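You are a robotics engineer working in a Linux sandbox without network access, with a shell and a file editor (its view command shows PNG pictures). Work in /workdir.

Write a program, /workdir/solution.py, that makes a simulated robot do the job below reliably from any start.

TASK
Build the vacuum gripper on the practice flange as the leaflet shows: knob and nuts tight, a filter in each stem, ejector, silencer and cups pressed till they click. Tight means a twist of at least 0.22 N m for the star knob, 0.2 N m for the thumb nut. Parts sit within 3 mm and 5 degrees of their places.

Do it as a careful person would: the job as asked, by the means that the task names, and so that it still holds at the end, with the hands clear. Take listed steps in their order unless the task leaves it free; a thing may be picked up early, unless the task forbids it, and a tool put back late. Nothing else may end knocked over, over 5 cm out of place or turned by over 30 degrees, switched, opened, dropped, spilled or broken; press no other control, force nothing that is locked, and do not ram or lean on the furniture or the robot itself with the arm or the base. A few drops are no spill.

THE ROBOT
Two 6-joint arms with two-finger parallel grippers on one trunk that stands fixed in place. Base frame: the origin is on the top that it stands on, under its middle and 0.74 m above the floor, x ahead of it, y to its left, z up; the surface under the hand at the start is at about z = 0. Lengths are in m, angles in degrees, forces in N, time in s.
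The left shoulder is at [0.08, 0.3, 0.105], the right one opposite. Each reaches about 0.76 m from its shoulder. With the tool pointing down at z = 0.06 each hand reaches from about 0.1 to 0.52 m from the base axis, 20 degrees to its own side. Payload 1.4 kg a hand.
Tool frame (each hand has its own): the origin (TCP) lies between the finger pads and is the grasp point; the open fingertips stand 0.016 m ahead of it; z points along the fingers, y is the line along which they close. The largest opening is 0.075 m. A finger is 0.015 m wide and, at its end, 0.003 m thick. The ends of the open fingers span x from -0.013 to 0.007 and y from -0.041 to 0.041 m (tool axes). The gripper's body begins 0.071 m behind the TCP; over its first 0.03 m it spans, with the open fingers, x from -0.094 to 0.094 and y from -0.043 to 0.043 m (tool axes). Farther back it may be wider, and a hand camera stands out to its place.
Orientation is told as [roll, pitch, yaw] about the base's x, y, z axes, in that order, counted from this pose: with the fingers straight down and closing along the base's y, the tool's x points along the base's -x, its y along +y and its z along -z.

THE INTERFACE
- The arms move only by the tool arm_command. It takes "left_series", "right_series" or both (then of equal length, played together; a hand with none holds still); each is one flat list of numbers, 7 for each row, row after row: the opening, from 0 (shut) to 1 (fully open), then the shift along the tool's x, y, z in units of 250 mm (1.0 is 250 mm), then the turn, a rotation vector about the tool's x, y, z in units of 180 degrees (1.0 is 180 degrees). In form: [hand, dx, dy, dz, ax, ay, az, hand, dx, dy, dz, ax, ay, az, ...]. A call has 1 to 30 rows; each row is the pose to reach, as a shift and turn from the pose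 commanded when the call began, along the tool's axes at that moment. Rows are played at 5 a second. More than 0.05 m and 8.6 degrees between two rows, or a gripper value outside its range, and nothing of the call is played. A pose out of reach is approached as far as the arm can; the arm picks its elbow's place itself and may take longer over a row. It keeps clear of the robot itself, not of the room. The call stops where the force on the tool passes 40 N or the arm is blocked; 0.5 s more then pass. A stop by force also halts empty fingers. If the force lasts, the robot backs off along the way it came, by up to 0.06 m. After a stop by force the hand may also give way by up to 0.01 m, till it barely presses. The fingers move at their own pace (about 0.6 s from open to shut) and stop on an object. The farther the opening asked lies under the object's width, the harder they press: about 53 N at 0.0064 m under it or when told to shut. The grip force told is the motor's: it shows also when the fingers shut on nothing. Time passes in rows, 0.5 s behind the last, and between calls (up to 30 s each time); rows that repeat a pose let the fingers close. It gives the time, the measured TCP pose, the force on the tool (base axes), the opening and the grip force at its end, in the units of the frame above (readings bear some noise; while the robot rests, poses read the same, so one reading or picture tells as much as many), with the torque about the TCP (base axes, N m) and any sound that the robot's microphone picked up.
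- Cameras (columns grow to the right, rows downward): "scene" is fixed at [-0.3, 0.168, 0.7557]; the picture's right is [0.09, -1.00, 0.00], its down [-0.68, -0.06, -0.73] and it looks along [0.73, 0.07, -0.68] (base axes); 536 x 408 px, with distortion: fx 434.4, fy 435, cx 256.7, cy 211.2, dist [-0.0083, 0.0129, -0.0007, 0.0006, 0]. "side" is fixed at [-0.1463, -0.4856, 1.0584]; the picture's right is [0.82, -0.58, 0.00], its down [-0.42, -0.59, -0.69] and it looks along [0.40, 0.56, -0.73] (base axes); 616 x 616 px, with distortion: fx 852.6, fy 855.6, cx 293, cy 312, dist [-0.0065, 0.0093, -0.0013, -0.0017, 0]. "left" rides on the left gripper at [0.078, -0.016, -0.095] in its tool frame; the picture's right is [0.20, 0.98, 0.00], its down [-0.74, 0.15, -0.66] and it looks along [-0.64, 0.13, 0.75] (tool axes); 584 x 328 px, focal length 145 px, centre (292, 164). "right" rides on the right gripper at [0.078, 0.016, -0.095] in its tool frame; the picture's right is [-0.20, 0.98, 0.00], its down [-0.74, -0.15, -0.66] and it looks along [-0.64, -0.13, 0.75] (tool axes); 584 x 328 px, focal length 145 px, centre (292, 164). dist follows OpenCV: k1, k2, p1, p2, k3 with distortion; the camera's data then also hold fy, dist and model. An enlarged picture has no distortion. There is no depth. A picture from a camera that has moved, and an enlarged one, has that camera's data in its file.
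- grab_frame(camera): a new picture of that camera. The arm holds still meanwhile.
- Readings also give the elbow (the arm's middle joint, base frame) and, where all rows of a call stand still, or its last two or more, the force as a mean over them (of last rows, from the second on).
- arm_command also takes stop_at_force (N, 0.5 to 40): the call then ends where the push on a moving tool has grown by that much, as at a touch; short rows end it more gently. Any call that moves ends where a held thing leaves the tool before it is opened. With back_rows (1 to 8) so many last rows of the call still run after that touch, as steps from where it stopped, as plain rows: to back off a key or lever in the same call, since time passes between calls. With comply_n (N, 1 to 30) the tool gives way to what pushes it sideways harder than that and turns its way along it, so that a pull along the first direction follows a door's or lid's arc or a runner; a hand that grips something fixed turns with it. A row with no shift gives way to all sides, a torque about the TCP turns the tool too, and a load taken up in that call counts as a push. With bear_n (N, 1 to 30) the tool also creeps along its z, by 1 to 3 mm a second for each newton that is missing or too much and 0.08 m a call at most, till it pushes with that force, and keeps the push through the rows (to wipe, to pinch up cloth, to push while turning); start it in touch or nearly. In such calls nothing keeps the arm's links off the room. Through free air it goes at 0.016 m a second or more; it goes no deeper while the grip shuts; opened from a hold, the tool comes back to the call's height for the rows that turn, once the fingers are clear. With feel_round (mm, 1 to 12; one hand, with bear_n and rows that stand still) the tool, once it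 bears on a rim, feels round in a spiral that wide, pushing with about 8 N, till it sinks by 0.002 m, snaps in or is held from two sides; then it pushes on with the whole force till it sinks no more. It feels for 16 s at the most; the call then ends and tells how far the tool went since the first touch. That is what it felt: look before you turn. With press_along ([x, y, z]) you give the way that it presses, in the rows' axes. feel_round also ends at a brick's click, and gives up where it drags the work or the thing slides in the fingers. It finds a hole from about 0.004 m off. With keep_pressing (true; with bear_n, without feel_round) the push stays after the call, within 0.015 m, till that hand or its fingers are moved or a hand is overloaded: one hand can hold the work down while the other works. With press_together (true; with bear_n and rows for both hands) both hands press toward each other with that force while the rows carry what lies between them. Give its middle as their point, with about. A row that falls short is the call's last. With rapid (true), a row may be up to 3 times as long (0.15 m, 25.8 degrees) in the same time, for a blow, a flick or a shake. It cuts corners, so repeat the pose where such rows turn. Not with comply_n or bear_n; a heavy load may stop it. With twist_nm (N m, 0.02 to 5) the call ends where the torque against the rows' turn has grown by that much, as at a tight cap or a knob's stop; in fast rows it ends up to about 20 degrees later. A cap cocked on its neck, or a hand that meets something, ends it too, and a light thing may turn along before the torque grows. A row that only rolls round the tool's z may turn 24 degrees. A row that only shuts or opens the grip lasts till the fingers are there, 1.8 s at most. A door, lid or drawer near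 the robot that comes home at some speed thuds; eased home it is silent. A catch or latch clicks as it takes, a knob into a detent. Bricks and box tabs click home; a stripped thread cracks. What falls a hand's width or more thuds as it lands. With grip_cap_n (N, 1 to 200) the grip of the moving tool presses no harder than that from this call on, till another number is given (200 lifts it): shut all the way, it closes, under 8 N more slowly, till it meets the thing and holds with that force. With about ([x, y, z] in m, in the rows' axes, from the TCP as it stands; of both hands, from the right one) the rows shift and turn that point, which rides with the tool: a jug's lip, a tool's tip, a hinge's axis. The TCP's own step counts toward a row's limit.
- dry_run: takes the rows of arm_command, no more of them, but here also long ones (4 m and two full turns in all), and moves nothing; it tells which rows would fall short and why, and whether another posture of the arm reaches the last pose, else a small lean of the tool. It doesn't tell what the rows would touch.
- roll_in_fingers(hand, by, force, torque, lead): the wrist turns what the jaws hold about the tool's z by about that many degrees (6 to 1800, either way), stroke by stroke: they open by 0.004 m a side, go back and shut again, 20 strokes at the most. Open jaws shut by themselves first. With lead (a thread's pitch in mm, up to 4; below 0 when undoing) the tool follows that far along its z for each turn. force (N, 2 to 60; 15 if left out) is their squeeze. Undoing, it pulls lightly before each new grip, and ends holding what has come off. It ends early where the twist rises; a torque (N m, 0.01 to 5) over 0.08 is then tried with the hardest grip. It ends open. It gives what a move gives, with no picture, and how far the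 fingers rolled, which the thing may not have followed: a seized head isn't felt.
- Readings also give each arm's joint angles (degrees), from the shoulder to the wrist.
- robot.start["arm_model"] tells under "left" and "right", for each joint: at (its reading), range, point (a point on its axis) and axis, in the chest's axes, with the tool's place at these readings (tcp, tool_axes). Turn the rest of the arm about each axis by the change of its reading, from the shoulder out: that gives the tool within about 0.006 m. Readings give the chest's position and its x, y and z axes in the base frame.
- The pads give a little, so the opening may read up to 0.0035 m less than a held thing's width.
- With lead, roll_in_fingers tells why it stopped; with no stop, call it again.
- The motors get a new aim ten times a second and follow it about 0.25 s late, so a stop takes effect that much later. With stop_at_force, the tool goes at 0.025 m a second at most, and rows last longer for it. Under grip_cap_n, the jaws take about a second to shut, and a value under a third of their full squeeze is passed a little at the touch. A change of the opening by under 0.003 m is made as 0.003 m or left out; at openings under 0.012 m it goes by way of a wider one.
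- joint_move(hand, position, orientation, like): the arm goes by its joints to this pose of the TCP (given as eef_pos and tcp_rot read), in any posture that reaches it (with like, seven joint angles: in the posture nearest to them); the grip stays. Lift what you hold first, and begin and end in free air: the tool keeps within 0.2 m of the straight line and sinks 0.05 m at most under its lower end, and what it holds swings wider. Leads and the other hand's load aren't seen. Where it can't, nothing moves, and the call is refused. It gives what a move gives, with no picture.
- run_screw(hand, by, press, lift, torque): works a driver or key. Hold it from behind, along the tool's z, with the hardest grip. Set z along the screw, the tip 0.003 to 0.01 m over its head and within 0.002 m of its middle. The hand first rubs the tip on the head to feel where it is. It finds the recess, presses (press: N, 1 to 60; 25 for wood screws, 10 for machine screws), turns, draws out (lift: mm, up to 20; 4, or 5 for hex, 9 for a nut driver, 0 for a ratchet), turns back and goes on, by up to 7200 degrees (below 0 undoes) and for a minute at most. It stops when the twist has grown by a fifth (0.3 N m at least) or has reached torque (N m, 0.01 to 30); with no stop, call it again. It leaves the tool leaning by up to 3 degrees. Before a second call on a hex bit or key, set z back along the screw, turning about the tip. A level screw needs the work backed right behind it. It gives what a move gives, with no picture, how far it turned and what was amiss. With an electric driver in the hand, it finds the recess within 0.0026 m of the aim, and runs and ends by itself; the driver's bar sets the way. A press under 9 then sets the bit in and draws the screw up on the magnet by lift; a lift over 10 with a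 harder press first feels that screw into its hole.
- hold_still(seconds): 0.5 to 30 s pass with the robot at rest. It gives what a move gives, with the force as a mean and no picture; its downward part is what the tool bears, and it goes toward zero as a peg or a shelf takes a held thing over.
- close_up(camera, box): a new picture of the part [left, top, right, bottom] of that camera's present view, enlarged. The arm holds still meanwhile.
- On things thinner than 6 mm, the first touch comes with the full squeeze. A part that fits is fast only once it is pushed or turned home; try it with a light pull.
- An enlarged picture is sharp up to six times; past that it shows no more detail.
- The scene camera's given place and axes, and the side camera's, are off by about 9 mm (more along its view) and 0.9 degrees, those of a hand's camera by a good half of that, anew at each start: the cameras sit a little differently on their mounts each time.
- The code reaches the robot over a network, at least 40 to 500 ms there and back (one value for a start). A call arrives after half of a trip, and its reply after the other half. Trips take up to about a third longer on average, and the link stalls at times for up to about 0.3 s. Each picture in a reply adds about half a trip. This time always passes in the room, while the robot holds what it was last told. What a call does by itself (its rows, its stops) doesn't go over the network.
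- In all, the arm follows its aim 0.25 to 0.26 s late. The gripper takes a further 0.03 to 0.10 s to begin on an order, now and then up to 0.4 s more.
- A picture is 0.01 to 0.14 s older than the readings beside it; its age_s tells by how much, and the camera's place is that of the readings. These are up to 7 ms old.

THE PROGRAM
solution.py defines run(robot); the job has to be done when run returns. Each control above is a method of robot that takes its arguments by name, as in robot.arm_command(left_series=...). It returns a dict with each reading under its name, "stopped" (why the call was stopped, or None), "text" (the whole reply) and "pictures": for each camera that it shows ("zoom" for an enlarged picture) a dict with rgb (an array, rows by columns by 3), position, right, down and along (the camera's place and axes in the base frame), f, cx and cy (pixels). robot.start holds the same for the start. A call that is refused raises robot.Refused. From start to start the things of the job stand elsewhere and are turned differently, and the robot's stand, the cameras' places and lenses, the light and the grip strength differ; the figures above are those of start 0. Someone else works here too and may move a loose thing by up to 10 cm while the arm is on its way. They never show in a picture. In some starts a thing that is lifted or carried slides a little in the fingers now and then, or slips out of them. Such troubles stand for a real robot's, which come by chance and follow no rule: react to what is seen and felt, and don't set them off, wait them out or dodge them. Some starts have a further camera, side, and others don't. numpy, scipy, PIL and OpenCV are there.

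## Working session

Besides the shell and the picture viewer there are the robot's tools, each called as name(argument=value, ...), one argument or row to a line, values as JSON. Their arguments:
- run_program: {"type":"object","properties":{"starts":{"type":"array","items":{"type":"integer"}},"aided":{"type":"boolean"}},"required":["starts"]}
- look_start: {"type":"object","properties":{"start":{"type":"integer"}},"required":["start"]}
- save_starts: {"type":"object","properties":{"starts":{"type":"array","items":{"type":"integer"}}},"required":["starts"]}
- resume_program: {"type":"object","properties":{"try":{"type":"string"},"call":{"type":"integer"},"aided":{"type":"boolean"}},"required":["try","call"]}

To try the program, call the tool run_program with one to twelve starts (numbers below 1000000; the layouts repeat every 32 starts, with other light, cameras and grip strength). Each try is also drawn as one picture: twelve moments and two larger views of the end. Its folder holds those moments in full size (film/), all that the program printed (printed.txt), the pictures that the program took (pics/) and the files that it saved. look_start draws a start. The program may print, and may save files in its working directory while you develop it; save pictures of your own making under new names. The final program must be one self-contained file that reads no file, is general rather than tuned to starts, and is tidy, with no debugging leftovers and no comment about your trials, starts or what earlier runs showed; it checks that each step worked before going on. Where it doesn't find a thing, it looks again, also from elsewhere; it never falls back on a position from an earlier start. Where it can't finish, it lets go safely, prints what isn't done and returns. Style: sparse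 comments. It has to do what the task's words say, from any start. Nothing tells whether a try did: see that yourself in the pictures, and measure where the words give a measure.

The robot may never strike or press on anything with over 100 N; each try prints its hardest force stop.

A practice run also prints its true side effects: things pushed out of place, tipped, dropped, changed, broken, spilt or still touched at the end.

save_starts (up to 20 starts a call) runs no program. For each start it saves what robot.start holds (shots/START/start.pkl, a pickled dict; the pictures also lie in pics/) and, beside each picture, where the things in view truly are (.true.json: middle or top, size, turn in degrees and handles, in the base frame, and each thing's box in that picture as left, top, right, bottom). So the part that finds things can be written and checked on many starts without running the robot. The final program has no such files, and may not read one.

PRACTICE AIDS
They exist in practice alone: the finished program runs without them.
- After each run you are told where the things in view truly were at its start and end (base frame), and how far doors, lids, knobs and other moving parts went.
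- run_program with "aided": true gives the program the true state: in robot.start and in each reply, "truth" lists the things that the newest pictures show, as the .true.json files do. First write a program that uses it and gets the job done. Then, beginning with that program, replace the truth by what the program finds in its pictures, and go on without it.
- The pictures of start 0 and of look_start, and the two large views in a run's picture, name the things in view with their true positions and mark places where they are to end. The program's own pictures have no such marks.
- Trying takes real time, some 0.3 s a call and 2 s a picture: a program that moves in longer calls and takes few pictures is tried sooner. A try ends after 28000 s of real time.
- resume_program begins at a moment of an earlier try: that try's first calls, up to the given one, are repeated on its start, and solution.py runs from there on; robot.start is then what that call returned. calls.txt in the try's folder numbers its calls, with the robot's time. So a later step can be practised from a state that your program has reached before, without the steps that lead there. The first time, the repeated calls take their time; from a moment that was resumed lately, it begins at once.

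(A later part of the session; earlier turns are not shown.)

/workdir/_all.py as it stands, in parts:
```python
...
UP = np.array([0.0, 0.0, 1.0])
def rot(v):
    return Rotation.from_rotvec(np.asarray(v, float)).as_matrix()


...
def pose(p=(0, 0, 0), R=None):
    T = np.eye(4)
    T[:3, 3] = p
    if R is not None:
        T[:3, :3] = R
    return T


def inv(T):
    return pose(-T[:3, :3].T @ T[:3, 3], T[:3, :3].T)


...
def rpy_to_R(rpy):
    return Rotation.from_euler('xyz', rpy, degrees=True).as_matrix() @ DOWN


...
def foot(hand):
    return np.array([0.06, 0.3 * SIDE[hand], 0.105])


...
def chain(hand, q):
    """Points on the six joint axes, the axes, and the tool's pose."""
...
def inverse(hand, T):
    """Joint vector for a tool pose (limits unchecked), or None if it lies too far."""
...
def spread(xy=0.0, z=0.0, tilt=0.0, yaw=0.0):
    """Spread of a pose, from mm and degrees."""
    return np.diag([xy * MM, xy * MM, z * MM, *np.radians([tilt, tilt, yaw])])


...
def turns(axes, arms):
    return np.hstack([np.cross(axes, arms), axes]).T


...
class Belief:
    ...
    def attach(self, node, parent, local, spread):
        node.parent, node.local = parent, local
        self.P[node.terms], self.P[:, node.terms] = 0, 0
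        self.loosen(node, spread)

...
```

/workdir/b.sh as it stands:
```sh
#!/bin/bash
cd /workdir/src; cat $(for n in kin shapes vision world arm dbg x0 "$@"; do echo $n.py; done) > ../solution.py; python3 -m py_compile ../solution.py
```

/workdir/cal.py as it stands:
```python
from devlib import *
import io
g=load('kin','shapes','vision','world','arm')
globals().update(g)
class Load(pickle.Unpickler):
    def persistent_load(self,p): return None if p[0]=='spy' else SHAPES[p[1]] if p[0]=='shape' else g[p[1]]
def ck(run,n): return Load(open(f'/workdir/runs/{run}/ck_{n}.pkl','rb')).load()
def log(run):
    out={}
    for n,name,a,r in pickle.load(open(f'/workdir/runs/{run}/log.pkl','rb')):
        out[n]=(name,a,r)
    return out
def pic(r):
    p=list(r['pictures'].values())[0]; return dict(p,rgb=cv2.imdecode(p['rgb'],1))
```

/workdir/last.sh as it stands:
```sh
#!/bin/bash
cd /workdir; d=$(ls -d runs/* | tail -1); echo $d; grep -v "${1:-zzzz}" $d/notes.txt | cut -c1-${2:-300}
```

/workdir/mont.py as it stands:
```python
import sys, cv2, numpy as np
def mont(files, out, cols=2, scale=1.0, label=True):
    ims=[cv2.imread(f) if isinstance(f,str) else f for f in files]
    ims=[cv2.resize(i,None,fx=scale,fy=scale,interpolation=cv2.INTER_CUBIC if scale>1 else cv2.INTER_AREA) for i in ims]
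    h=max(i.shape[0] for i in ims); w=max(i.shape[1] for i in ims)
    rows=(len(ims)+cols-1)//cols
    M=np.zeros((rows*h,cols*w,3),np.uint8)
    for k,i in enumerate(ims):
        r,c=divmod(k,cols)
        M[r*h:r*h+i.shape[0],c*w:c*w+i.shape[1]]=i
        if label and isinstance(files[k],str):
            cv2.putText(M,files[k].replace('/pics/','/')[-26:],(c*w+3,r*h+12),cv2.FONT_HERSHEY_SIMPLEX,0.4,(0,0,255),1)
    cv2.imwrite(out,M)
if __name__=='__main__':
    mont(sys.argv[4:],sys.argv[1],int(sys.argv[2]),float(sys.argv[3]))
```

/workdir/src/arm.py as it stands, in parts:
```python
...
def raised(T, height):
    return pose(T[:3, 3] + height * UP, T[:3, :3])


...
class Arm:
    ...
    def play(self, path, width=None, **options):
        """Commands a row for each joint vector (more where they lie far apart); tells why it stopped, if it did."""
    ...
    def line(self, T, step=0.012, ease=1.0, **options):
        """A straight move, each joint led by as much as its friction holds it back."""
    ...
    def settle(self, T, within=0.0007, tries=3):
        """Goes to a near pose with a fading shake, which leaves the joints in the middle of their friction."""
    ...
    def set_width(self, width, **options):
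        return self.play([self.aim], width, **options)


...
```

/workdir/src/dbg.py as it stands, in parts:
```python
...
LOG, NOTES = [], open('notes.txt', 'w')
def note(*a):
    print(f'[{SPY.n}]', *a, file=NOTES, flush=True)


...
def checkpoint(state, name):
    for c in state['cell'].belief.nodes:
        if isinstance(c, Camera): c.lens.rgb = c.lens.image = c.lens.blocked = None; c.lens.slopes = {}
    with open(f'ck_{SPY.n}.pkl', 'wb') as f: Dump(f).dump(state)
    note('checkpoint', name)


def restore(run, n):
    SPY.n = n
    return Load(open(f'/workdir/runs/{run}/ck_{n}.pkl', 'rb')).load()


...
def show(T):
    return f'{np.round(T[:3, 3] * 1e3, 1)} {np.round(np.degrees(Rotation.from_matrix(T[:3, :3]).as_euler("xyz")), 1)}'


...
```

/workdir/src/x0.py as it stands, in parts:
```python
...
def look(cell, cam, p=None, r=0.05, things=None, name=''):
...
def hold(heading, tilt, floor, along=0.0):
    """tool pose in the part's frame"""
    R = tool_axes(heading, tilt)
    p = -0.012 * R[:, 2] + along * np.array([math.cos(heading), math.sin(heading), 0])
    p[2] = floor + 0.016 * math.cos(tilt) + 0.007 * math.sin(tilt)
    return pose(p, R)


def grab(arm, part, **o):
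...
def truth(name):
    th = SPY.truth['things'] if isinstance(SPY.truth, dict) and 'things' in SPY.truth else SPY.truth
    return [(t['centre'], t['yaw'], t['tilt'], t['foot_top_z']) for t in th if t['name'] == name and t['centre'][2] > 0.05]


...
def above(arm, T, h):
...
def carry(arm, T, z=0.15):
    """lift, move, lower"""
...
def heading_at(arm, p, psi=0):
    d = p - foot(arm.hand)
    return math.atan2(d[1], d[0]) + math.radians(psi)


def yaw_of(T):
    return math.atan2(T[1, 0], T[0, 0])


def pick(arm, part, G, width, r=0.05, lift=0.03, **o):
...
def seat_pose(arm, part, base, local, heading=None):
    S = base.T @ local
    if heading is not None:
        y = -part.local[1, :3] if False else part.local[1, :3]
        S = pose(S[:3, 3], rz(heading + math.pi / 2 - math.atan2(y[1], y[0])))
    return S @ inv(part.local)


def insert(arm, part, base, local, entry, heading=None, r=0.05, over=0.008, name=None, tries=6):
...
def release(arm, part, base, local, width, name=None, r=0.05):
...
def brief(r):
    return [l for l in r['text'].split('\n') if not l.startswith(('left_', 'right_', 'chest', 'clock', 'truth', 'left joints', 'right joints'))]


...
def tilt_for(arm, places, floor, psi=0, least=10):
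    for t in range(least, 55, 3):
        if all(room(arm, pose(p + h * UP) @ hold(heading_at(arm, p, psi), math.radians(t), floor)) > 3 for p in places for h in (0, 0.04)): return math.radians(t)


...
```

```bash
cd /workdir && ./last.sh look 200; d=$(ls -d runs/* | tail -1); grep -i -v "allow a turn about the tool's z of: \[[-0-9., ]*\]$" $d/texts.txt | grep -v close_up | cut -c1-250 | head -12; ls $d/fits | tr '\n' ' '
```

```text
runs/032_start0
[388] tilt 10.0
[396] gap [-0.04 -0.91 -0.94] [ 0.2 -0.7  0.4]
[397] grabbed silencer width 0.0166 force 52.7 [ 1.1 -0.  30.1] [180.   -9.9 180. ]
[399] lifted [ 0.   1.2 -0.9] 0.0166
[401] [ 2.3 -0.1 29.9] [ 179.8   -7.7 -180. ]
[401] checkpoint held
[409] try [ 1.2 -0.3 15.8] [ -0.1   0.1 133.9] -> [-0.5 -0.1  0.7] [  0.3   0.2 133.6] [ 1.1 -0.6  3.8]
[410] push -6 [-0.6 -0.2  0.1] [  0.1  -0.2 133.7] [ 0.8 -1.   3. ] [-0.03  0.02 -0.03]
[411] push -12 [-0.7  0.1 -0.7] [  0.1  -0.7 133.7] [1.  0.  6.4] [-0.03  0.01 -0.01]
[412] push -18 [-0.7  0.2 -1.3] [  0.1  -1.5 133.7] [0.6 0.  8.2] [-0.03  0.02  0.  ]
[413] push -24 [-1.   0.  -1.7] [  0.1  -1.5 133.7] [-0.1  0.9 10.6] [-0.04  0.03  0.  ]
[414] [-0.9  0.8  0.3] [ -0.   -1.7 133.7] None
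[418] released [-0.  -0.1  1.1] [ 0.2 -0.1  0. ] None
[418] checkpoint placed
[418] tilt 10.0
[426] gap [ 0.3  -0.7  -1.11] [-0.8  0.9  0. ]
[427] grabbed ejector width 0.0205 force 52.6 [ 2.1 -0.  29.8] [180.  -10.1 180. ]
[429] lifted [-0.1  0.8 -0.3] 0.0205
[431] [ 2.9  0.2 29.4] [-179.9   -9.3 -180. ]
[431] checkpoint held
[439] try [-0.5  1.8 16.5] [  0.1  -0.1 123.6] -> [-0.5  0.2 -0. ] [  0.1  -0.1 123.7] [0.5 0.1 1. ]
[440] push -6 [-0.5  0.3 -0.9] [  0.1  -0.3 123.6] [0.2 0.1 5.6] [-0.01  0.03 -0.02]
[441] push -12 [-0.9  0.2 -1.5] [  0.1  -0.6 123.7] [ 0.1 -1.3  7.4] [ 0.04  0.06 -0.02]
[442] push -18 [-0.6  0.7 -2.3] [  0.1  -1.1 123.6] [-0.5 -0.7 11.6] [0.01 0.1  0.02]
[443] push -24 [-0.2  1.3 -2.8] [  0.1  -1.6 123.5] [-0.2  0.8 12.6] [ 0.03  0.13 -0.01]
[444] [-1.1  1.4 -1. ] [  0.1  -1.6 123.7] None
[448] released [ 0.1 -0.1 -1.6] [ 0.2  0.  -0. ] None
[448] checkpoint placed
0375_0.jpg 0376_0.jpg 0377_0.jpg 0378_0.jpg 0379_0.jpg 0380_0.jpg 0381_0.jpg 0382_0.jpg 0383_0.jpg 0384_0.jpg 0385_0.jpg 0386_0.jpg 0387_0.jpg 0388_0.jpg 0390_0.jpg 0392_0.jpg 0396_0.jpg 0398_0.jpg 0401_0.jpg 0403_0.jpg 0406_0.jpg 0414_0.jpg 0418_0.jpg 0420_0.jpg 0422_0.jpg 0426_0.jpg 0428_0.jpg 0431_0.jpg 0433_0.jpg 0436_0.jpg 0444_0.jpg 0448_0.jpg 
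```

```bash
cd /workdir && python3 - <<'EOF'
from cal import *
Lg=log('032_start0')
keys=set()
for n,(name,a,r) in Lg.items(): keys|=set(r)
print(keys)
for n in (409,410,411,412,413,439,440,441,442,443):
    print(n,[l for l in Lg[n][2]['text'].split('\n') if not l.startswith(('left_','right_','chest','left j'))])
EOF
d=runs/032_start0/fits; rm -f v/*.png; python3 mont.py v/a.png 2 0.7 $d/0401_0.jpg $d/0406_0.jpg $d/0414_0.jpg $d/0418_0.jpg $d/0431_0.jpg $d/0436_0.jpg $d/0444_0.jpg $d/0448_0.jpg
```

```text
{'6.01 times; it has an f, cx and cy of its own', 'right_wrist_force', 'right_joint angles', '5.96 times; it has an f, cx and cy of its own', 'right_elbow', 'right_tcp_rot', 'chest axes', '3.32 times; it has an f, cx and cy of its own', 'left_joint angles', 'right_gripper_force', '1.53 times; it has an f, cx and cy of its own', '5.36 times; it has an f, cx and cy of its own', '2.98 times; it has an f, cx and cy of its own', 'stopped', '5.21 times; it has an f, cx and cy of its own', '3.17 times; it has an f, cx and cy of its own', '5.38 times; it has an f, cx and cy of its own', 'chest position', 'left_eef_pos', 'right_gripper_width', '5.95 times; it has an f, cx and cy of its own', '3.95 times; it has an f, cx and cy of its own', 'right_eef_pos', 'right_mean force', 'left_gripper_force', 'left_gripper_width', 'left_elbow', '3.89 times; it has an f, cx and cy of its own', '5.99 times; it has an f, cx and cy of its own', 'left_mean force', 'right_wrist_torque', '5.97 times; it has an f, cx and cy of its own', 'left_wrist_force', 'text', "left joints allow a turn about the tool's z of", 'pictures', '3.97 times; it has an f, cx and cy of its own', '5.86 times; it has an f, cx and cy of its own', '5.98 times; it has an f, cx and cy of its own', 'left_tcp_rot', 'clock',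 '3.38 times; it has an f, cx and cy of its own', '1.57 times; it has an f, cx and cy of its own', 'left_wrist_torque'}
409 ['clock: 784.9']
410 ['clock: 786.4']
411 ['clock: 787.8']
412 ['clock: 789.0']
413 ['clock: 790.3']
439 ['clock: 830.0']
440 ['clock: 831.4']
441 ['clock: 832.9']
442 ['clock: 834.1']
443 ['clock: 835.4']
```

View /workdir/v/a.png

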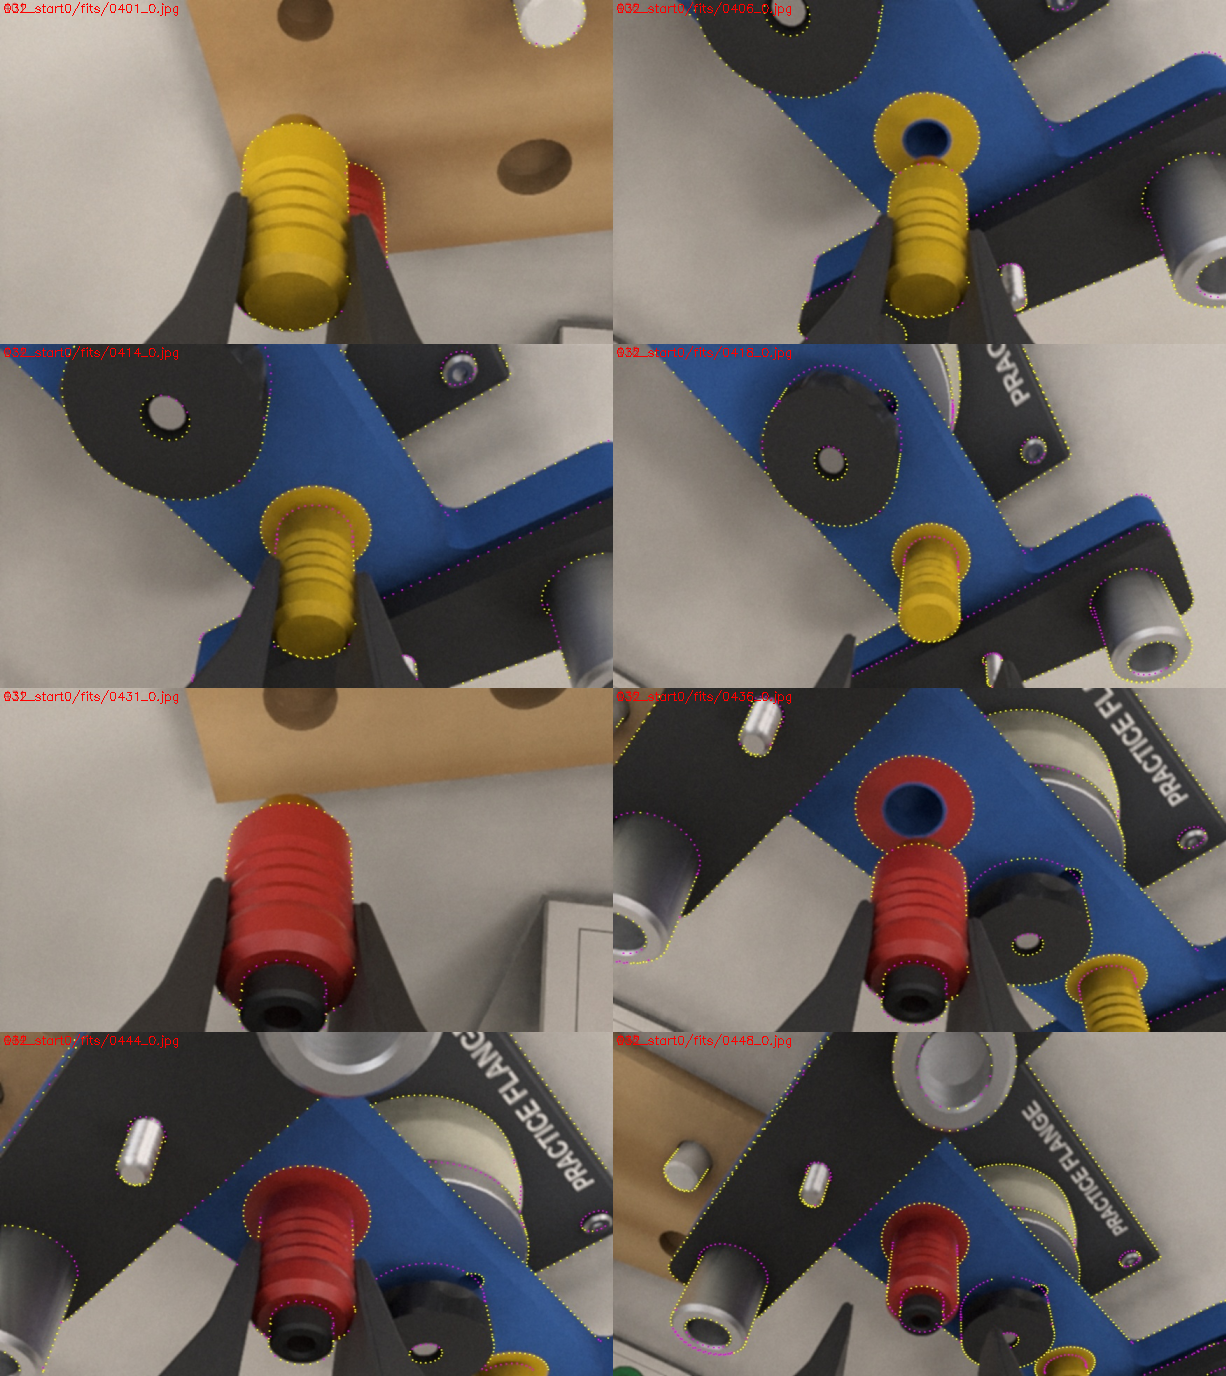

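```bash
cd /workdir && cat > src/e2.py <<'EOF'


def press(arm, part, base, local, G, start, most=32):
    rel = lambda: inv(base.T @ local) @ part.T
    for h in np.arange(start, -0.09, -0.005):
        st = arm.line(G(h), 0.005); r = LOG[-1][3]
        note('press %.0f' % (h * 1e3), st, show(rel()), arm.force, arm.torque, brief(r)[:-1] if 0 else [l for l in brief(r) if 'allow' not in l])
        if st or arm.force[2] > most or 'click' in r['text']: break
    look(arm.cell, arm.camera, part.p, 0.045); note(show(rel()))
    arm.line(G(0)); note(show(rel()), arm.force)


def main(robot):
    W = restore('032_start0', 431)
    cell = W['cell']; L = cell.arms[0]; side = cell.fixed[0]; fr = W['frame']
    local = pose([0.045, 0, 0.016]); part = W['ej']
    G = insert(L, part, fr, local, 0.010, heading_at(L, (fr.T @ local)[:3, 3]), 0.045, 0.004)
    press(L, part, fr, local, G, -0.01)
    release(L, part, fr, local, 0.04, None, 0.04)
    checkpoint(W, 'ej')
    local = pose([-0.045, 0, 0.016]); part = W['sil']; h = heading_at(L, part.p)
    H = hold(h - yaw_of(part.T), math.radians(10), 0.012)
    carry(L, raised(part.T @ H, 0.04)); look(cell, L.camera, part.p, 0.06); L.line(part.T @ H); L.settle(part.T @ H); grab(L, part)
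    G = lambda z: pose([0, 0, z]) @ seat_pose(L, part, fr, local, h)
    press(L, part, fr, local, G, -0.005)
    release(L, part, fr, local, 0.04, None, 0.04)
    checkpoint(W, 'sil')
EOF
./b.sh e2
```

```text
(no output)
```

resume_program(
  try="032_start0",
  call=431,
  aided=false,
)

```text
start 0: the program ran to its end; ended at 900 s after 61 calls; force stops 0; side effects: none; picture: runs/033_start0/film.png
truly, at the start (base frame, m): gripper frame middle [0.612, 0.511, 0.02], turned -167.0 degrees; cup stem middle [0.458, 0.109, 0.029], turned -120.0 degrees; filter middle [0.414, 0.134, 0.016], turned -120.0 degrees; cup stem middle [0.434, 0.067, 0.029], turned -120.0 degrees; filter middle [0.39, 0.092, 0.016], turned -120.0 degrees; cup stem middle [0.41, 0.026, 0.029], turned -120.0 degrees; filter middle [0.367, 0.05, 0.016], turned -120.0 degrees; cup stem middle [0.386, -0.016, 0.029], turned -120.0 degrees; filter middle [0.343, 0.009, 0.016], turned -120.0 degrees; keeper plate middle [0.754, 0.437, 0.016], turned -47.0 degrees; keeper plate middle [0.803, 0.384, 0.016], turned -47.0 degrees; star knob middle [0.214, 0.264, 0.008], turned -124.0 degrees; suction cup middle [0.334, 0.231, 0.018], turned -146.0 degrees; suction cup middle [0.301, 0.128, 0.018], turned -155.0 degrees; suction cup middle [0.226, 0.064, 0.018], turned -155.0 degrees; suction cup middle [0.169, -0.046, 0.018], turned -143.0 degrees
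truly, at the end (base frame, m): gripper frame middle [0.451, 0.26, 0.062], turned -135.0 degrees; cup stem middle [0.478, 0.356, 0.073], turned -86.0 degrees; filter middle [0.414, 0.134, 0.016], turned -120.0 degrees; cup stem middle [0.549, 0.286, 0.073], turned -90.0 degrees; filter middle [0.39, 0.092, 0.016], turned -120.0 degrees; cup stem middle [0.425, 0.163, 0.073], turned -102.0 degrees; filter middle [0.367, 0.051, 0.016], turned -120.0 degrees; cup stem middle [0.355, 0.234, 0.073], turned -88.0 degrees; filter middle [0.343, 0.009, 0.016], turned -120.0 degrees; keeper plate middle [0.513, 0.32, 0.066], turned -135.0 degrees; keeper plate middle [0.389, 0.199, 0.066], turned -135.0 degrees; star knob middle [0.451, 0.26, 0.066], turned -147.0 degrees; suction cup middle [0.334, 0.231, 0.018], turned -146.0 degrees; suction cup middle [0.301, 0.128, 0.018], turned -155.0 degrees; suction cup middle [0.226, 0.064, 0.018], turned -155.0 degrees; suction cup middle [0.169, -0.046, 0.018], turned -143.0 degrees
calls 492 real 163
```

```bash
cd /workdir && ./last.sh look 200; d=$(ls -d runs/* | tail -1); ls $d/fits | tr '\n' ' '
```

```text
runs/033_start0
[439] try [-0.3  0.6 16.9] [ -0.1   0.1 123.7] -> [-0.7  0.5 -0.1] [ -0.1  -0.2 123.7] [0.6 0.2 0.8]
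[440] push -6 [-0.4  1.1 -1.1] [ -0.1  -0.3 123.6] [0.7 0.3 5.8] [-0.01 -0.01  0.03]
[441] [-1.   1.4 -0.8] [ -0.1  -0.2 123.8] None
[442] press -10 None [-0.9  0.8 -1.3] [ -0.1  -0.4 123.7] [1.4 0.4 6.9] [ 0.02  0.   -0.02] []
[443] press -15 None [-0.6  1.3 -2.2] [  0.   -1.  123.6] [-1.5  0.9  8.2] [0.03 0.04 0.  ] []
[444] press -20 None [-0.4  1.5 -2.4] [  0.   -1.  123.6] [ 0.3  1.9 11.9] [0.04 0.1  0.01] []
[445] press -25 None [-1.   1.2 -3.3] [  0.   -1.8 123.7] [-0.6  0.5 15.2] [0.08 0.13 0.  ] []
[446] press -30 None [-0.6  1.4 -3.5] [  0.1  -2.3 123.6] [-1.2  0.8 14.8] [ 0.05  0.17 -0.05] []
[447] press -35 None [-1.7  0.7 -3.9] [  0.   -2.4 123.8] [-2.1  0.9 17.7] [0.01 0.18 0.  ] []
[448] press -40 None [-0.3  1.1 -5.2] [  0.   -2.8 123.7] [-1.3  0.6 19.4] [0.1  0.36 0.03] ['heard: snap']
[449] press -45 None [-1.1  0.9 -5.6] [  0.   -3.4 123.7] [-2.  -0.4 20.3] [ 0.08  0.42 -0.01] []
[450] press -50 None [-1.3  1.1 -6. ] [  0.   -3.4 123.7] [-2.9  0.6 23.2] [ 0.1   0.32 -0.01] []
[451] press -55 None [-1.5  1.1 -6.7] [  0.   -3.8 123.8] [-3.   0.7 24.8] [0.11 0.34 0.  ] []
[452] press -60 None [-0.9  0.8 -8.8] [  0.   -3.8 123.7] [-5.2  1.9 27.2] [ 0.05  0.27 -0.01] []
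[453] press -65 None [ -0.6   0.4 -11.7] [  0.   -3.7 123.7] [-4.4  0.2 27.8] [0.13 0.47 0.03] []
[454] press -70 None [ -0.4   0.5 -12.8] [  0.   -3.8 123.7] [-5.3  0.9 30.3] [0.08 0.35 0.03] []
[455] press -75 None [ -0.5   0.9 -13.3] [  0.   -4.3 123.7] [-5.8  0.9 31.1] [ 0.08  0.34 -0.03] []
[456] press -80 None [ -0.6   0.9 -13.7] [  0.   -4.5 123.7] [-6.8  1.4 33.8] [0.09 0.29 0.  ] []
[457] [ -0.6   1.6 -13.5] [ -0.1  -4.4 123.7]
[458] [-0.7 -0.2 -2. ] [  0.1   0.3 123.6] [-1.6  0.3 -2.8]
[462] released [-0.  -0.1 -0.4] [ 0.2 -0.1 -0. ] None
[462] checkpoint ej
[469] grabbed silencer width 0.0166 force 53.4 [ 2.5 -0.  29. ] [180. -10. 180.]
[470] press -5 None [0.3 1.  0.5] [  0.   -0.4 134. ] [0.2 0.  5.2] [0.   0.08 0.  ] []
[471] press -10 None [-0.5  0.2 -0.2] [ -0.   -1.  133.8] [ 0.6 -0.3  6.4] [0.01 0.06 0.01] []
[472] press -15 None [ 0.   0.7 -0.9] [ -0.   -1.1 133.8] [ 0.6 -0.5  9. ] [0.01 0.09 0.  ] []
[473] press -20 None [-0.6  0.5 -1.1] [ -0.   -1.3 133.8] [-0.6 -0.4 11.6] [ 0.01  0.11 -0.01] []
[474] press -25 None [-0.   0.8 -1.5] [ -0.   -1.9 133.8] [-0.2 -0.2 13.2] [0.   0.12 0.  ] []
[475] press -30 None [-0.8  0.3 -2.1] [ -0.   -2.2 133.8] [-1.5 -1.  15.5] [-0.04  0.13 -0.01] []
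[476] press -35 None [-0.5  0.5 -2.6] [  0.1  -2.6 133.8] [-1.4 -0.9 15.4] [-0.02  0.13 -0.01] []
[477] press -40 None [-0.3  0.6 -3.3] [  0.1  -3.1 133.8] [-2.1  0.4 17.7] [0.02 0.14 0.  ] []
[478] press -45 None [-0.7  0.3 -3.5] [  0.1  -3.1 133.8] [-2.1  0.3 18.2] [-0.02  0.16  0.02] []
[479] press -50 None [-0.1  1.1 -4.7] [  0.1  -3.5 133.7] [-3.   0.6 19.6] [ 0.04  0.36 -0.04] ['heard: snap']
[480] press -55 None [-1.   0.3 -5. ] [ -0.   -3.7 133.9] [-3.2 -0.7 22.9] [0.01 0.31 0.01] []
[481] press -60 None [-0.5  1.  -5.5] [  0.1  -4.  133.8] [-4.6 -0.4 23.8] [0.   0.33 0.  ] []
[482] press -65 None [-1.5  0.2 -6.3] [  0.1  -4.2 133.9] [-4.7  0.  26. ] [-0.02  0.3  -0.01] []
[483] press -70 None [-0.4  0.6 -7.5] [  0.1  -4.2 133.8] [-4.5 -0.7 27.5] [-0.01  0.41  0.  ] []
[484] press -75 None [ -0.9   0.2 -10.5] [  0.1  -4.5 133.9] [-4.7  0.3 26.9] [0.02 0.43 0.01] []
[485] press -80 None [ -0.3   0.5 -12.6] [  0.1  -4.7 133.8] [-5.9  0.4 27.3] [ 0.03  0.4  -0.02] []
[486] press -85 None [ -0.3   0.5 -13.5] [  0.1  -4.9 133.8] [-5.7  0.  30.6] [0.02 0.39 0.03] []
[487] [ -0.7   0.8 -13. ] [  0.   -4.9 133.9]
[488] [-0.1  0.1 -0.7] [  0.    0.  133.8] [-1.5  0.5  1.1]
[492] released [-0.  -0.1 -0.4] [ 0.2 -0.2 -0. ] None
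[492] checkpoint sil
0433_0.jpg 0436_0.jpg 0441_0.jpg 0457_0.jpg 0462_0.jpg 0464_0.jpg 0487_0.jpg 0492_0.jpg 
```

```bash
cd /workdir && python3 - <<'EOF'
from cal import *
Lg=log('033_start0')
W=ck('032_start0',431); L=W['cell'].arms[0]
cmd=L.command.copy(); rows=[]
for n in sorted(Lg):
    name,a,r=Lg[n]
    if name!='arm_command': continue
    s=np.array(a['left_series'][-7:]); cmd=cmd@pose(s[1:4]*0.25,rot(s[4:]*np.pi))
    read=pose(r['left_eef_pos'],rpy_to_R(r['left_tcp_rot'])); q=inverse('left',read); qc=inverse('left',cmd)
    pts,ax,T=chain('left',q); J=turns(ax,T[:3,3]-pts)
    tau=J.T@np.r_[r['left_wrist_force'],r['left_wrist_torque']]
    if 440<=n<=456 or 470<=n<=486:
        rows.append(np.r_[tau,q-qc]); print(n,np.round(tau,2),np.round(np.degrees(q-qc),2), r.get('heard'))
rows=np.array(rows)
for j in range(6): print(j,np.polyfit(rows[:,6+j],rows[:,j],1))
EOF
```

```text
440 [ 0.19 -2.05 -1.73 -0.26  0.06  0.01] [ 0.1  -0.64 -0.8   1.33 -0.49 -0.64] None
442 [ 0.23 -2.42 -2.2  -0.43  0.12 -0.05] [ 0.14 -0.81 -1.45  2.06 -0.39 -0.6 ] None
443 [ 0.21 -2.8  -1.75  0.28  0.1  -0.03] [ 0.   -1.64 -1.46  2.17 -0.28 -0.57] None
444 [ 0.72 -4.05 -3.1  -0.11  0.32 -0.07] [-0.16 -1.83 -2.35  3.21 -0.17 -0.51] None
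445 [ 0.13 -5.15 -3.85 -0.05  0.09 -0.02] [-0.09 -2.82 -2.01  3.05 -0.15 -0.49] None
446 [ 0.15 -4.97 -3.57  0.12  0.07 -0.07] [-0.12 -3.56 -2.13  3.41 -0.04 -0.48] None
447 [ 0.16 -5.96 -4.13  0.25  0.03 -0.01] [ 0.03 -3.88 -2.78  4.25 -0.08 -0.53] None
448 [ 0.15 -6.36 -4.66  0.16  0.06  0.02] [ 0.04 -4.6  -2.72  4.5  -0.13 -0.49] snap
449 [-0.31 -6.61 -4.78  0.26 -0.17  0.04] [-0.02 -5.41 -2.73  4.71 -0.13 -0.51] None
450 [-0.02 -7.7  -5.39  0.34 -0.   -0.01] [ 0.12 -5.65 -3.5   5.7  -0.17 -0.65] None
451 [ 0.02 -8.23 -5.82  0.3   0.02 -0.  ] [ 0.16 -6.3  -3.64  6.09 -0.15 -0.6 ] None
452 [ 0.27 -9.08 -5.91  0.72  0.08 -0.03] [ 0.13 -6.71 -3.81  6.66 -0.14 -0.58] None
453 [-0.24 -9.08 -6.14  0.65 -0.12  0.06] [ 0.07 -6.96 -3.98  7.17 -0.15 -0.61] None
454 [ -0.06 -10.04  -6.69   0.68  -0.06   0.05] [ 0.03 -7.39 -4.34  7.85 -0.14 -0.57] None
455 [ -0.16 -10.32  -6.83   0.71  -0.1   -0.01] [-0.03 -8.09 -4.51  8.3  -0.12 -0.53] None
456 [ -0.02 -11.28  -7.37   0.8   -0.02   0.  ] [-0.03 -8.66 -4.84  8.99 -0.11 -0.53] None
470 [ 0.   -2.03 -1.39 -0.08 -0.    0.  ] [-0.09 -0.86 -0.71  1.15 -0.4  -0.56] None
471 [-0.11 -2.53 -1.85 -0.24 -0.04  0.02] [-0.15 -1.78 -0.51  1.11 -0.3  -0.58] None
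472 [-0.21 -3.55 -2.55 -0.28 -0.08  0.02] [-0.11 -1.96 -1.29  1.93 -0.35 -0.74] None
473 [-0.18 -4.57 -2.96 -0.04 -0.07  0.01] [-0.12 -2.21 -1.98  2.68 -0.34 -0.73] None
474 [-0.09 -5.21 -3.52 -0.19 -0.04  0.01] [-0.13 -2.92 -1.97  2.87 -0.33 -0.72] None
475 [-0.45 -6.11 -3.86  0.05 -0.22  0.05] [-0.09 -3.35 -2.33  3.36 -0.33 -0.76] None
476 [-0.4  -6.07 -3.88 -0.   -0.18  0.04] [-0.08 -3.94 -2.47  3.68 -0.23 -0.76] None
477 [ 0.15 -6.97 -4.37  0.08  0.08 -0.02] [-0.2  -4.69 -2.3   3.76 -0.08 -0.65] None
478 [ 0.13 -7.15 -4.49  0.08  0.03  0.01] [-0.15 -4.84 -3.18  4.79 -0.09 -0.69] None
479 [ 0.19 -7.5  -4.49  0.42  0.11 -0.07] [-0.23 -5.45 -3.13  4.94 -0.09 -0.71] snap
480 [-0.31 -8.87 -5.46  0.28 -0.13  0.04] [-0.14 -5.87 -3.59  5.62 -0.18 -0.68] None
481 [-0.21 -9.19 -5.37  0.58 -0.09  0.02] [-0.12 -6.4  -3.82  6.07 -0.15 -0.63] None
482 [ -0.05 -10.11  -6.02   0.47  -0.04   0.  ] [-0.1  -6.85 -4.13  6.62 -0.06 -0.63] None
483 [ -0.34 -10.59  -6.39   0.47  -0.15   0.04] [-0.08 -7.22 -4.46  7.32 -0.06 -0.66] None
484 [  0.1  -10.3   -6.15   0.53   0.05  -0.  ] [-0.14 -7.79 -4.09  7.2  -0.03 -0.59] None
485 [  0.1  -10.45  -5.99   0.76   0.06  -0.04] [-0.14 -8.32 -3.96  7.4  -0.03 -0.6 ] None
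486 [ -0.02 -11.78  -7.02   0.54   0.     0.03] [-0.23 -8.84 -4.11  7.88 -0.03 -0.6 ] None
0 [9.124  0.0015]
1 [66.1508 -1.4065]
2 [78.8278 -0.5724]
3 [ 7.9454 -0.4264]
4 [4.0766 0.0056]
5 [-8.5611 -0.09  ]
```

```bash
cd /workdir && cat >> src/x0.py <<'EOF'


STIFF = np.array([80, 80, 80, 10, 10, 10.0])


def press(arm, part, base, local, forces, T=None):
    rel = lambda: inv(base.T @ local) @ part.T
    q0 = arm.tool.q.copy(); at = part.p
    pts, ax, _ = chain(arm.hand, q0)
    per = -turns(ax, at - pts)[2] / STIFF
    for F in forces:
        st = arm.play([q0 + F * per] * 3); r = LOG[-1][3]
        note('press %.0f' % F, st, show(rel()), arm.force, arm.torque, arm.width, r.get('heard'))
        if st or r.get('heard'): break
    look(arm.cell, arm.camera, part.p, 0.045); note(show(rel()))
    arm.play([q0 + 0.5 * F * per, q0, q0]); note(show(rel()), arm.force)
EOF
cat > src/e2.py <<'EOF'


def main(robot):
    W = restore('033_start0', 492)
    cell = W['cell']; L = cell.arms[0]; side = cell.fixed[0]; fr = W['frame']
    stems = sorted([W[f'stem{i}'] for i in range(4)], key=lambda s: -np.linalg.norm(s.p - foot('left')))
    for i in (0, 1):
        part, st = W[f'filter{i}'], stems[i]
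        t = tilt_for(L, [part.p, st.p + 0.04 * UP], 0.016, 0, 10); note('tilt', math.degrees(t))
        pick(L, part, hold(heading_at(L, part.p) - yaw_of(part.T), t, 0.0165), 0.03, 0.03)
        checkpoint(W, 'held')
        local = pose([0, 0, 0.040 - 0.013])
        G = insert(L, part, st, local, 0.013, heading_at(L, st.p), 0.035, -0.002, 'filter')
        L.set_width(0.022); L.held = None; cell.belief.attach(part, st, pose([0, 0, 0.014]), spread(0.3, 5, 0.5, 0))
        L.line(above(L, L.T, 0.02)); look(cell, L.camera, st.p + 0.04 * UP, 0.03); note(show(part.local), truth('filter'), LOG[-2][3].get('heard'), LOG[-3][3].get('heard'))
        checkpoint(W, 'filter')
    part, st = W['cup0'], stems[0]
    t = tilt_for(L, [part.p, st.p + 0.04 * UP], 0.016, 0, 10); note('tilt', math.degrees(t))
    pick(L, part, hold(heading_at(L, part.p) - yaw_of(part.T), t, 0.012), 0.06, 0.04)
    checkpoint(W, 'held')
    local = pose([0, 0, 0.028])
    G = insert(L, part, st, local, 0.012, heading_at(L, st.p), 0.045, 0.0, 'suction cup', 2)
    checkpoint(W, 'cup on')
    press(L, part, st, local, range(3, 33, 3))
    release(L, part, st, local, 0.055, 'suction cup')
    checkpoint(W, 'cup')
EOF
./b.sh e2
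```

```text
(no output)
```

resume_program(
  try="033_start0",
  call=492,
  aided=true,
)

```text
start 0: the program ran to its end; ended at 1032 s after 91 calls; force stops 0; side effects: none; picture: runs/034_start0/film.png
truly, at the start (base frame, m): gripper frame middle [0.612, 0.511, 0.02], turned -167.0 degrees; cup stem middle [0.458, 0.109, 0.029], turned -120.0 degrees; filter middle [0.414, 0.134, 0.016], turned -120.0 degrees; cup stem middle [0.434, 0.067, 0.029], turned -120.0 degrees; filter middle [0.39, 0.092, 0.016], turned -120.0 degrees; cup stem middle [0.41, 0.026, 0.029], turned -120.0 degrees; filter middle [0.367, 0.05, 0.016], turned -120.0 degrees; cup stem middle [0.386, -0.016, 0.029], turned -120.0 degrees; filter middle [0.343, 0.009, 0.016], turned -120.0 degrees; keeper plate middle [0.754, 0.437, 0.016], turned -47.0 degrees; keeper plate middle [0.803, 0.384, 0.016], turned -47.0 degrees; star knob middle [0.214, 0.264, 0.008], turned -124.0 degrees; suction cup middle [0.334, 0.231, 0.018], turned -146.0 degrees; suction cup middle [0.301, 0.128, 0.018], turned -155.0 degrees; suction cup middle [0.226, 0.064, 0.018], turned -155.0 degrees; suction cup middle [0.169, -0.046, 0.018], turned -143.0 degrees
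truly, at the end (base frame, m): gripper frame middle [0.451, 0.26, 0.062], turned -135.0 degrees; cup stem middle [0.478, 0.357, 0.073], turned -86.0 degrees; filter middle [0.414, 0.134, 0.016], turned -120.0 degrees; cup stem middle [0.548, 0.286, 0.073], turned -90.0 degrees; filter middle [0.478, 0.356, 0.098], turned -79.0 degrees; cup stem middle [0.589, 0.503, 0.013], turned 166.0 degrees; filter middle [0.367, 0.051, 0.016], turned -120.0 degrees; cup stem middle [0.355, 0.234, 0.073], turned -68.0 degrees; filter middle [0.343, 0.009, 0.016], turned -120.0 degrees; keeper plate middle [0.512, 0.321, 0.066], turned -135.0 degrees; keeper plate middle [0.634, 0.252, 0.004], turned -81.0 degrees; star knob middle [0.451, 0.26, 0.066], turned -147.0 degrees; suction cup middle [0.317, 0.268, 0.02], turned 79.0 degrees; suction cup middle [0.301, 0.128, 0.018], turned -155.0 degrees; suction cup middle [0.226, 0.064, 0.018], turned -155.0 degrees; suction cup middle [0.169, -0.046, 0.018], turned -143.0 degrees
calls 583 real 233
```

```bash
cd /workdir && ./last.sh look 240; d=$(ls -d runs/* | tail -1); ls $d/fits | tr '\n' ' '
```

```text
runs/034_start0
[492] tilt 25.0
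[500] gap [ -1.03   2.75 -39.03] [-11.1   2.8  25. ]
[501] grabbed filter width 0.0 force 36.9 [33.5 -0.  63.9] [180.  -29.6 180. ]
[503] lifted [-1.6  1.5  5.5] 0.0
[505] [33.5 -0.  63.9] [180.  -29.6 180. ]
[505] checkpoint held
[513] try [-0.3  0.5  7.6] [  0.3   0.8 133.4] -> [-0.5  1.2  0.8] [  0.2  -0.1 133.3] [ 1.2 -0.8  0.5]
[514] push -3 [-0.4  1.1 -6. ] [  0.2  -0.  133.3] [ 0.  -0.1  0.9] [ 0.01  0.02 -0.02]
[515] [-0.2  1.4 -6.2] [  0.1   0.3 133.3] []
[518] [ 0.  0. 14.] [0. 0. 0.] [] None None
[518] checkpoint filter
[518] tilt 13.0
[526] gap [-0.7  -1.37  1.03] [-1.1  0.2 -0.4]
[527] grabbed filter width 0.0104 force 52.9 [ 3.7 -0.  32.9] [180.  -12.8 180. ]
[529] lifted [0.2 1.2 0.3] 0.0104
[531] [ 4.7 -0.9 31.2] [ 179.   -13.9 -180. ]
[531] checkpoint held
[539] try [-1.1 -0.8 19.2] [  0.2  -0.3 142.9] -> [0.7 0.7 1.9] [ -0.    0.2 142.6] [ 1.4 -0.1  1.2]
[540] push -3 [0.3 0.3 1.4] [ -0.   -0.5 142.7] [ 1.  -1.   3.6] [-0.03  0.05  0.02]
[541] [0.  0.4 1.9] [ -0.1  -0.5 142.7] [([0.478, 0.356, 0.098], -79.0, 2, [0.086, 0.111])]
[544] [-0. -0. 14.] [0. 0. 0.] [([0.478, 0.356, 0.098], -79.0, 0, [0.086, 0.11])] None None
[544] checkpoint filter
[544] tilt 25.0
[552] gap [ 0.47 -1.5   1.5 ] [-0.7  0.3 -0.7]
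[553] grabbed cup width 0.0392 force 51.9 [ 5.3 -0.  27.4] [180.  -24.6 180. ]
[555] lifted [  6.2   1.3 -11.5] 0.0382
[557] [ 2.8 -0.4 29.6] [ 179.8  -23.1 -180. ]
[557] checkpoint held
[565] try [ 1.2  0.1 16.1] [  0.2  -0.2 133.1] -> [-1.1  0.2  0.5] [  0.3   0.1 133.4] [ 0.6 -0.2 -0.7]
[566] push -4 [-0.8 -0.  -6.1] [  0.3   0.4 133.4] [ 1.2 -0.1  0.4] [0.   0.02 0.  ]
[567] [-0.8  0.6 -6.4] [  0.1   0.4 133.4] []
[567] checkpoint cup on
[568] press 3 None [  5.6  -5.6 -16.9] [  0.4   3.2 133.4] [-0.4  0.  -0.2] [-0.04  0.03 -0.01] 0.0306 None
[569] press 6 None [ 10.9 -13.2 -29.2] [  0.5   6.1 133.6] [ 0.9 -0.3  0.3] [ 0.    0.03 -0.02] 0.0306 None
[570] press 9 None [ 12.1 -14.6 -31.8] [  0.4   6.6 133.6] [-0.5 -0.6  1.9] [0.09 0.   0.01] 0.0306 None
[571] press 12 None [ 12.1 -15.  -32.6] [  0.5   6.8 133.4] [ 1.8 -0.1  4.2] [ 0.08  0.03 -0.04] 0.0306 None
[572] press 15 None [ 12.5 -15.6 -33.9] [  0.6   7.  133.4] [2.  0.2 7.5] [ 0.15  0.01 -0.02] 0.0306 None
[573] press 18 None [ 13.4 -16.5 -34.7] [  0.6   7.3 133.2] [ 1.3 -1.1 11.3] [ 0.2   0.02 -0.06] 0.0306 None
[574] press 21 None [ 13.9 -16.8 -35.7] [  0.8   7.8 133.2] [ 1.7 -0.9 13.1] [ 0.2   0.07 -0.03] 0.0306 None
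[575] press 24 None [ 13.9 -17.  -36.8] [  1.2   8.  133.2] [ 2.8 -0.1 16. ] [ 0.23  0.05 -0.06] 0.0306 None
[576] press 27 None [ 14.6 -18.1 -39. ] [  1.5   8.3 133.1] [ 2.5 -1.  19. ] [ 0.34  0.01 -0.09] 0.0306 None
[577] press 30 None [ 15.3 -19.1 -40.5] [  1.6   8.6 132.9] [ 4.4 -1.3 22.2] [ 0.39  0.01 -0.1 ] 0.0306 None
[578] [ 14.8 -18.5 -40.4] [  1.6   8.6 132.9]
[579] [  1.1  -2.3 -11.7] [  0.6   1.1 133.4] [2.1 0.6 0.4]
[583] released [0. 0. 0.] [0. 0. 0.] []
[583] checkpoint cup
0494_0.jpg 0496_0.jpg 0500_0.jpg 0502_0.jpg 0505_0.jpg 0507_0.jpg 0510_0.jpg 0515_0.jpg 0518_0.jpg 0520_0.jpg 0522_0.jpg 0526_0.jpg 0528_0.jpg 0531_0.jpg 0533_0.jpg 0536_0.jpg 0541_0.jpg 0544_0.jpg 0546_0.jpg 0548_0.jpg 0552_0.jpg 0554_0.jpg 0557_0.jpg 0559_0.jpg 0562_0.jpg 0567_0.jpg 0578_0.jpg 0583_0.jpg 
```

```bash
cd /workdir && d=runs/034_start0/fits; rm -f v/*.png; python3 mont.py v/a.png 3 0.55 $d/0494_0.jpg $d/0496_0.jpg $d/0500_0.jpg $d/0526_0.jpg $d/0531_0.jpg $d/0536_0.jpg $d/0541_0.jpg $d/0544_0.jpg $d/0548_0.jpg $d/0552_0.jpg $d/0554_0.jpg $d/0557_0.jpg
```

```text
(no output)
```

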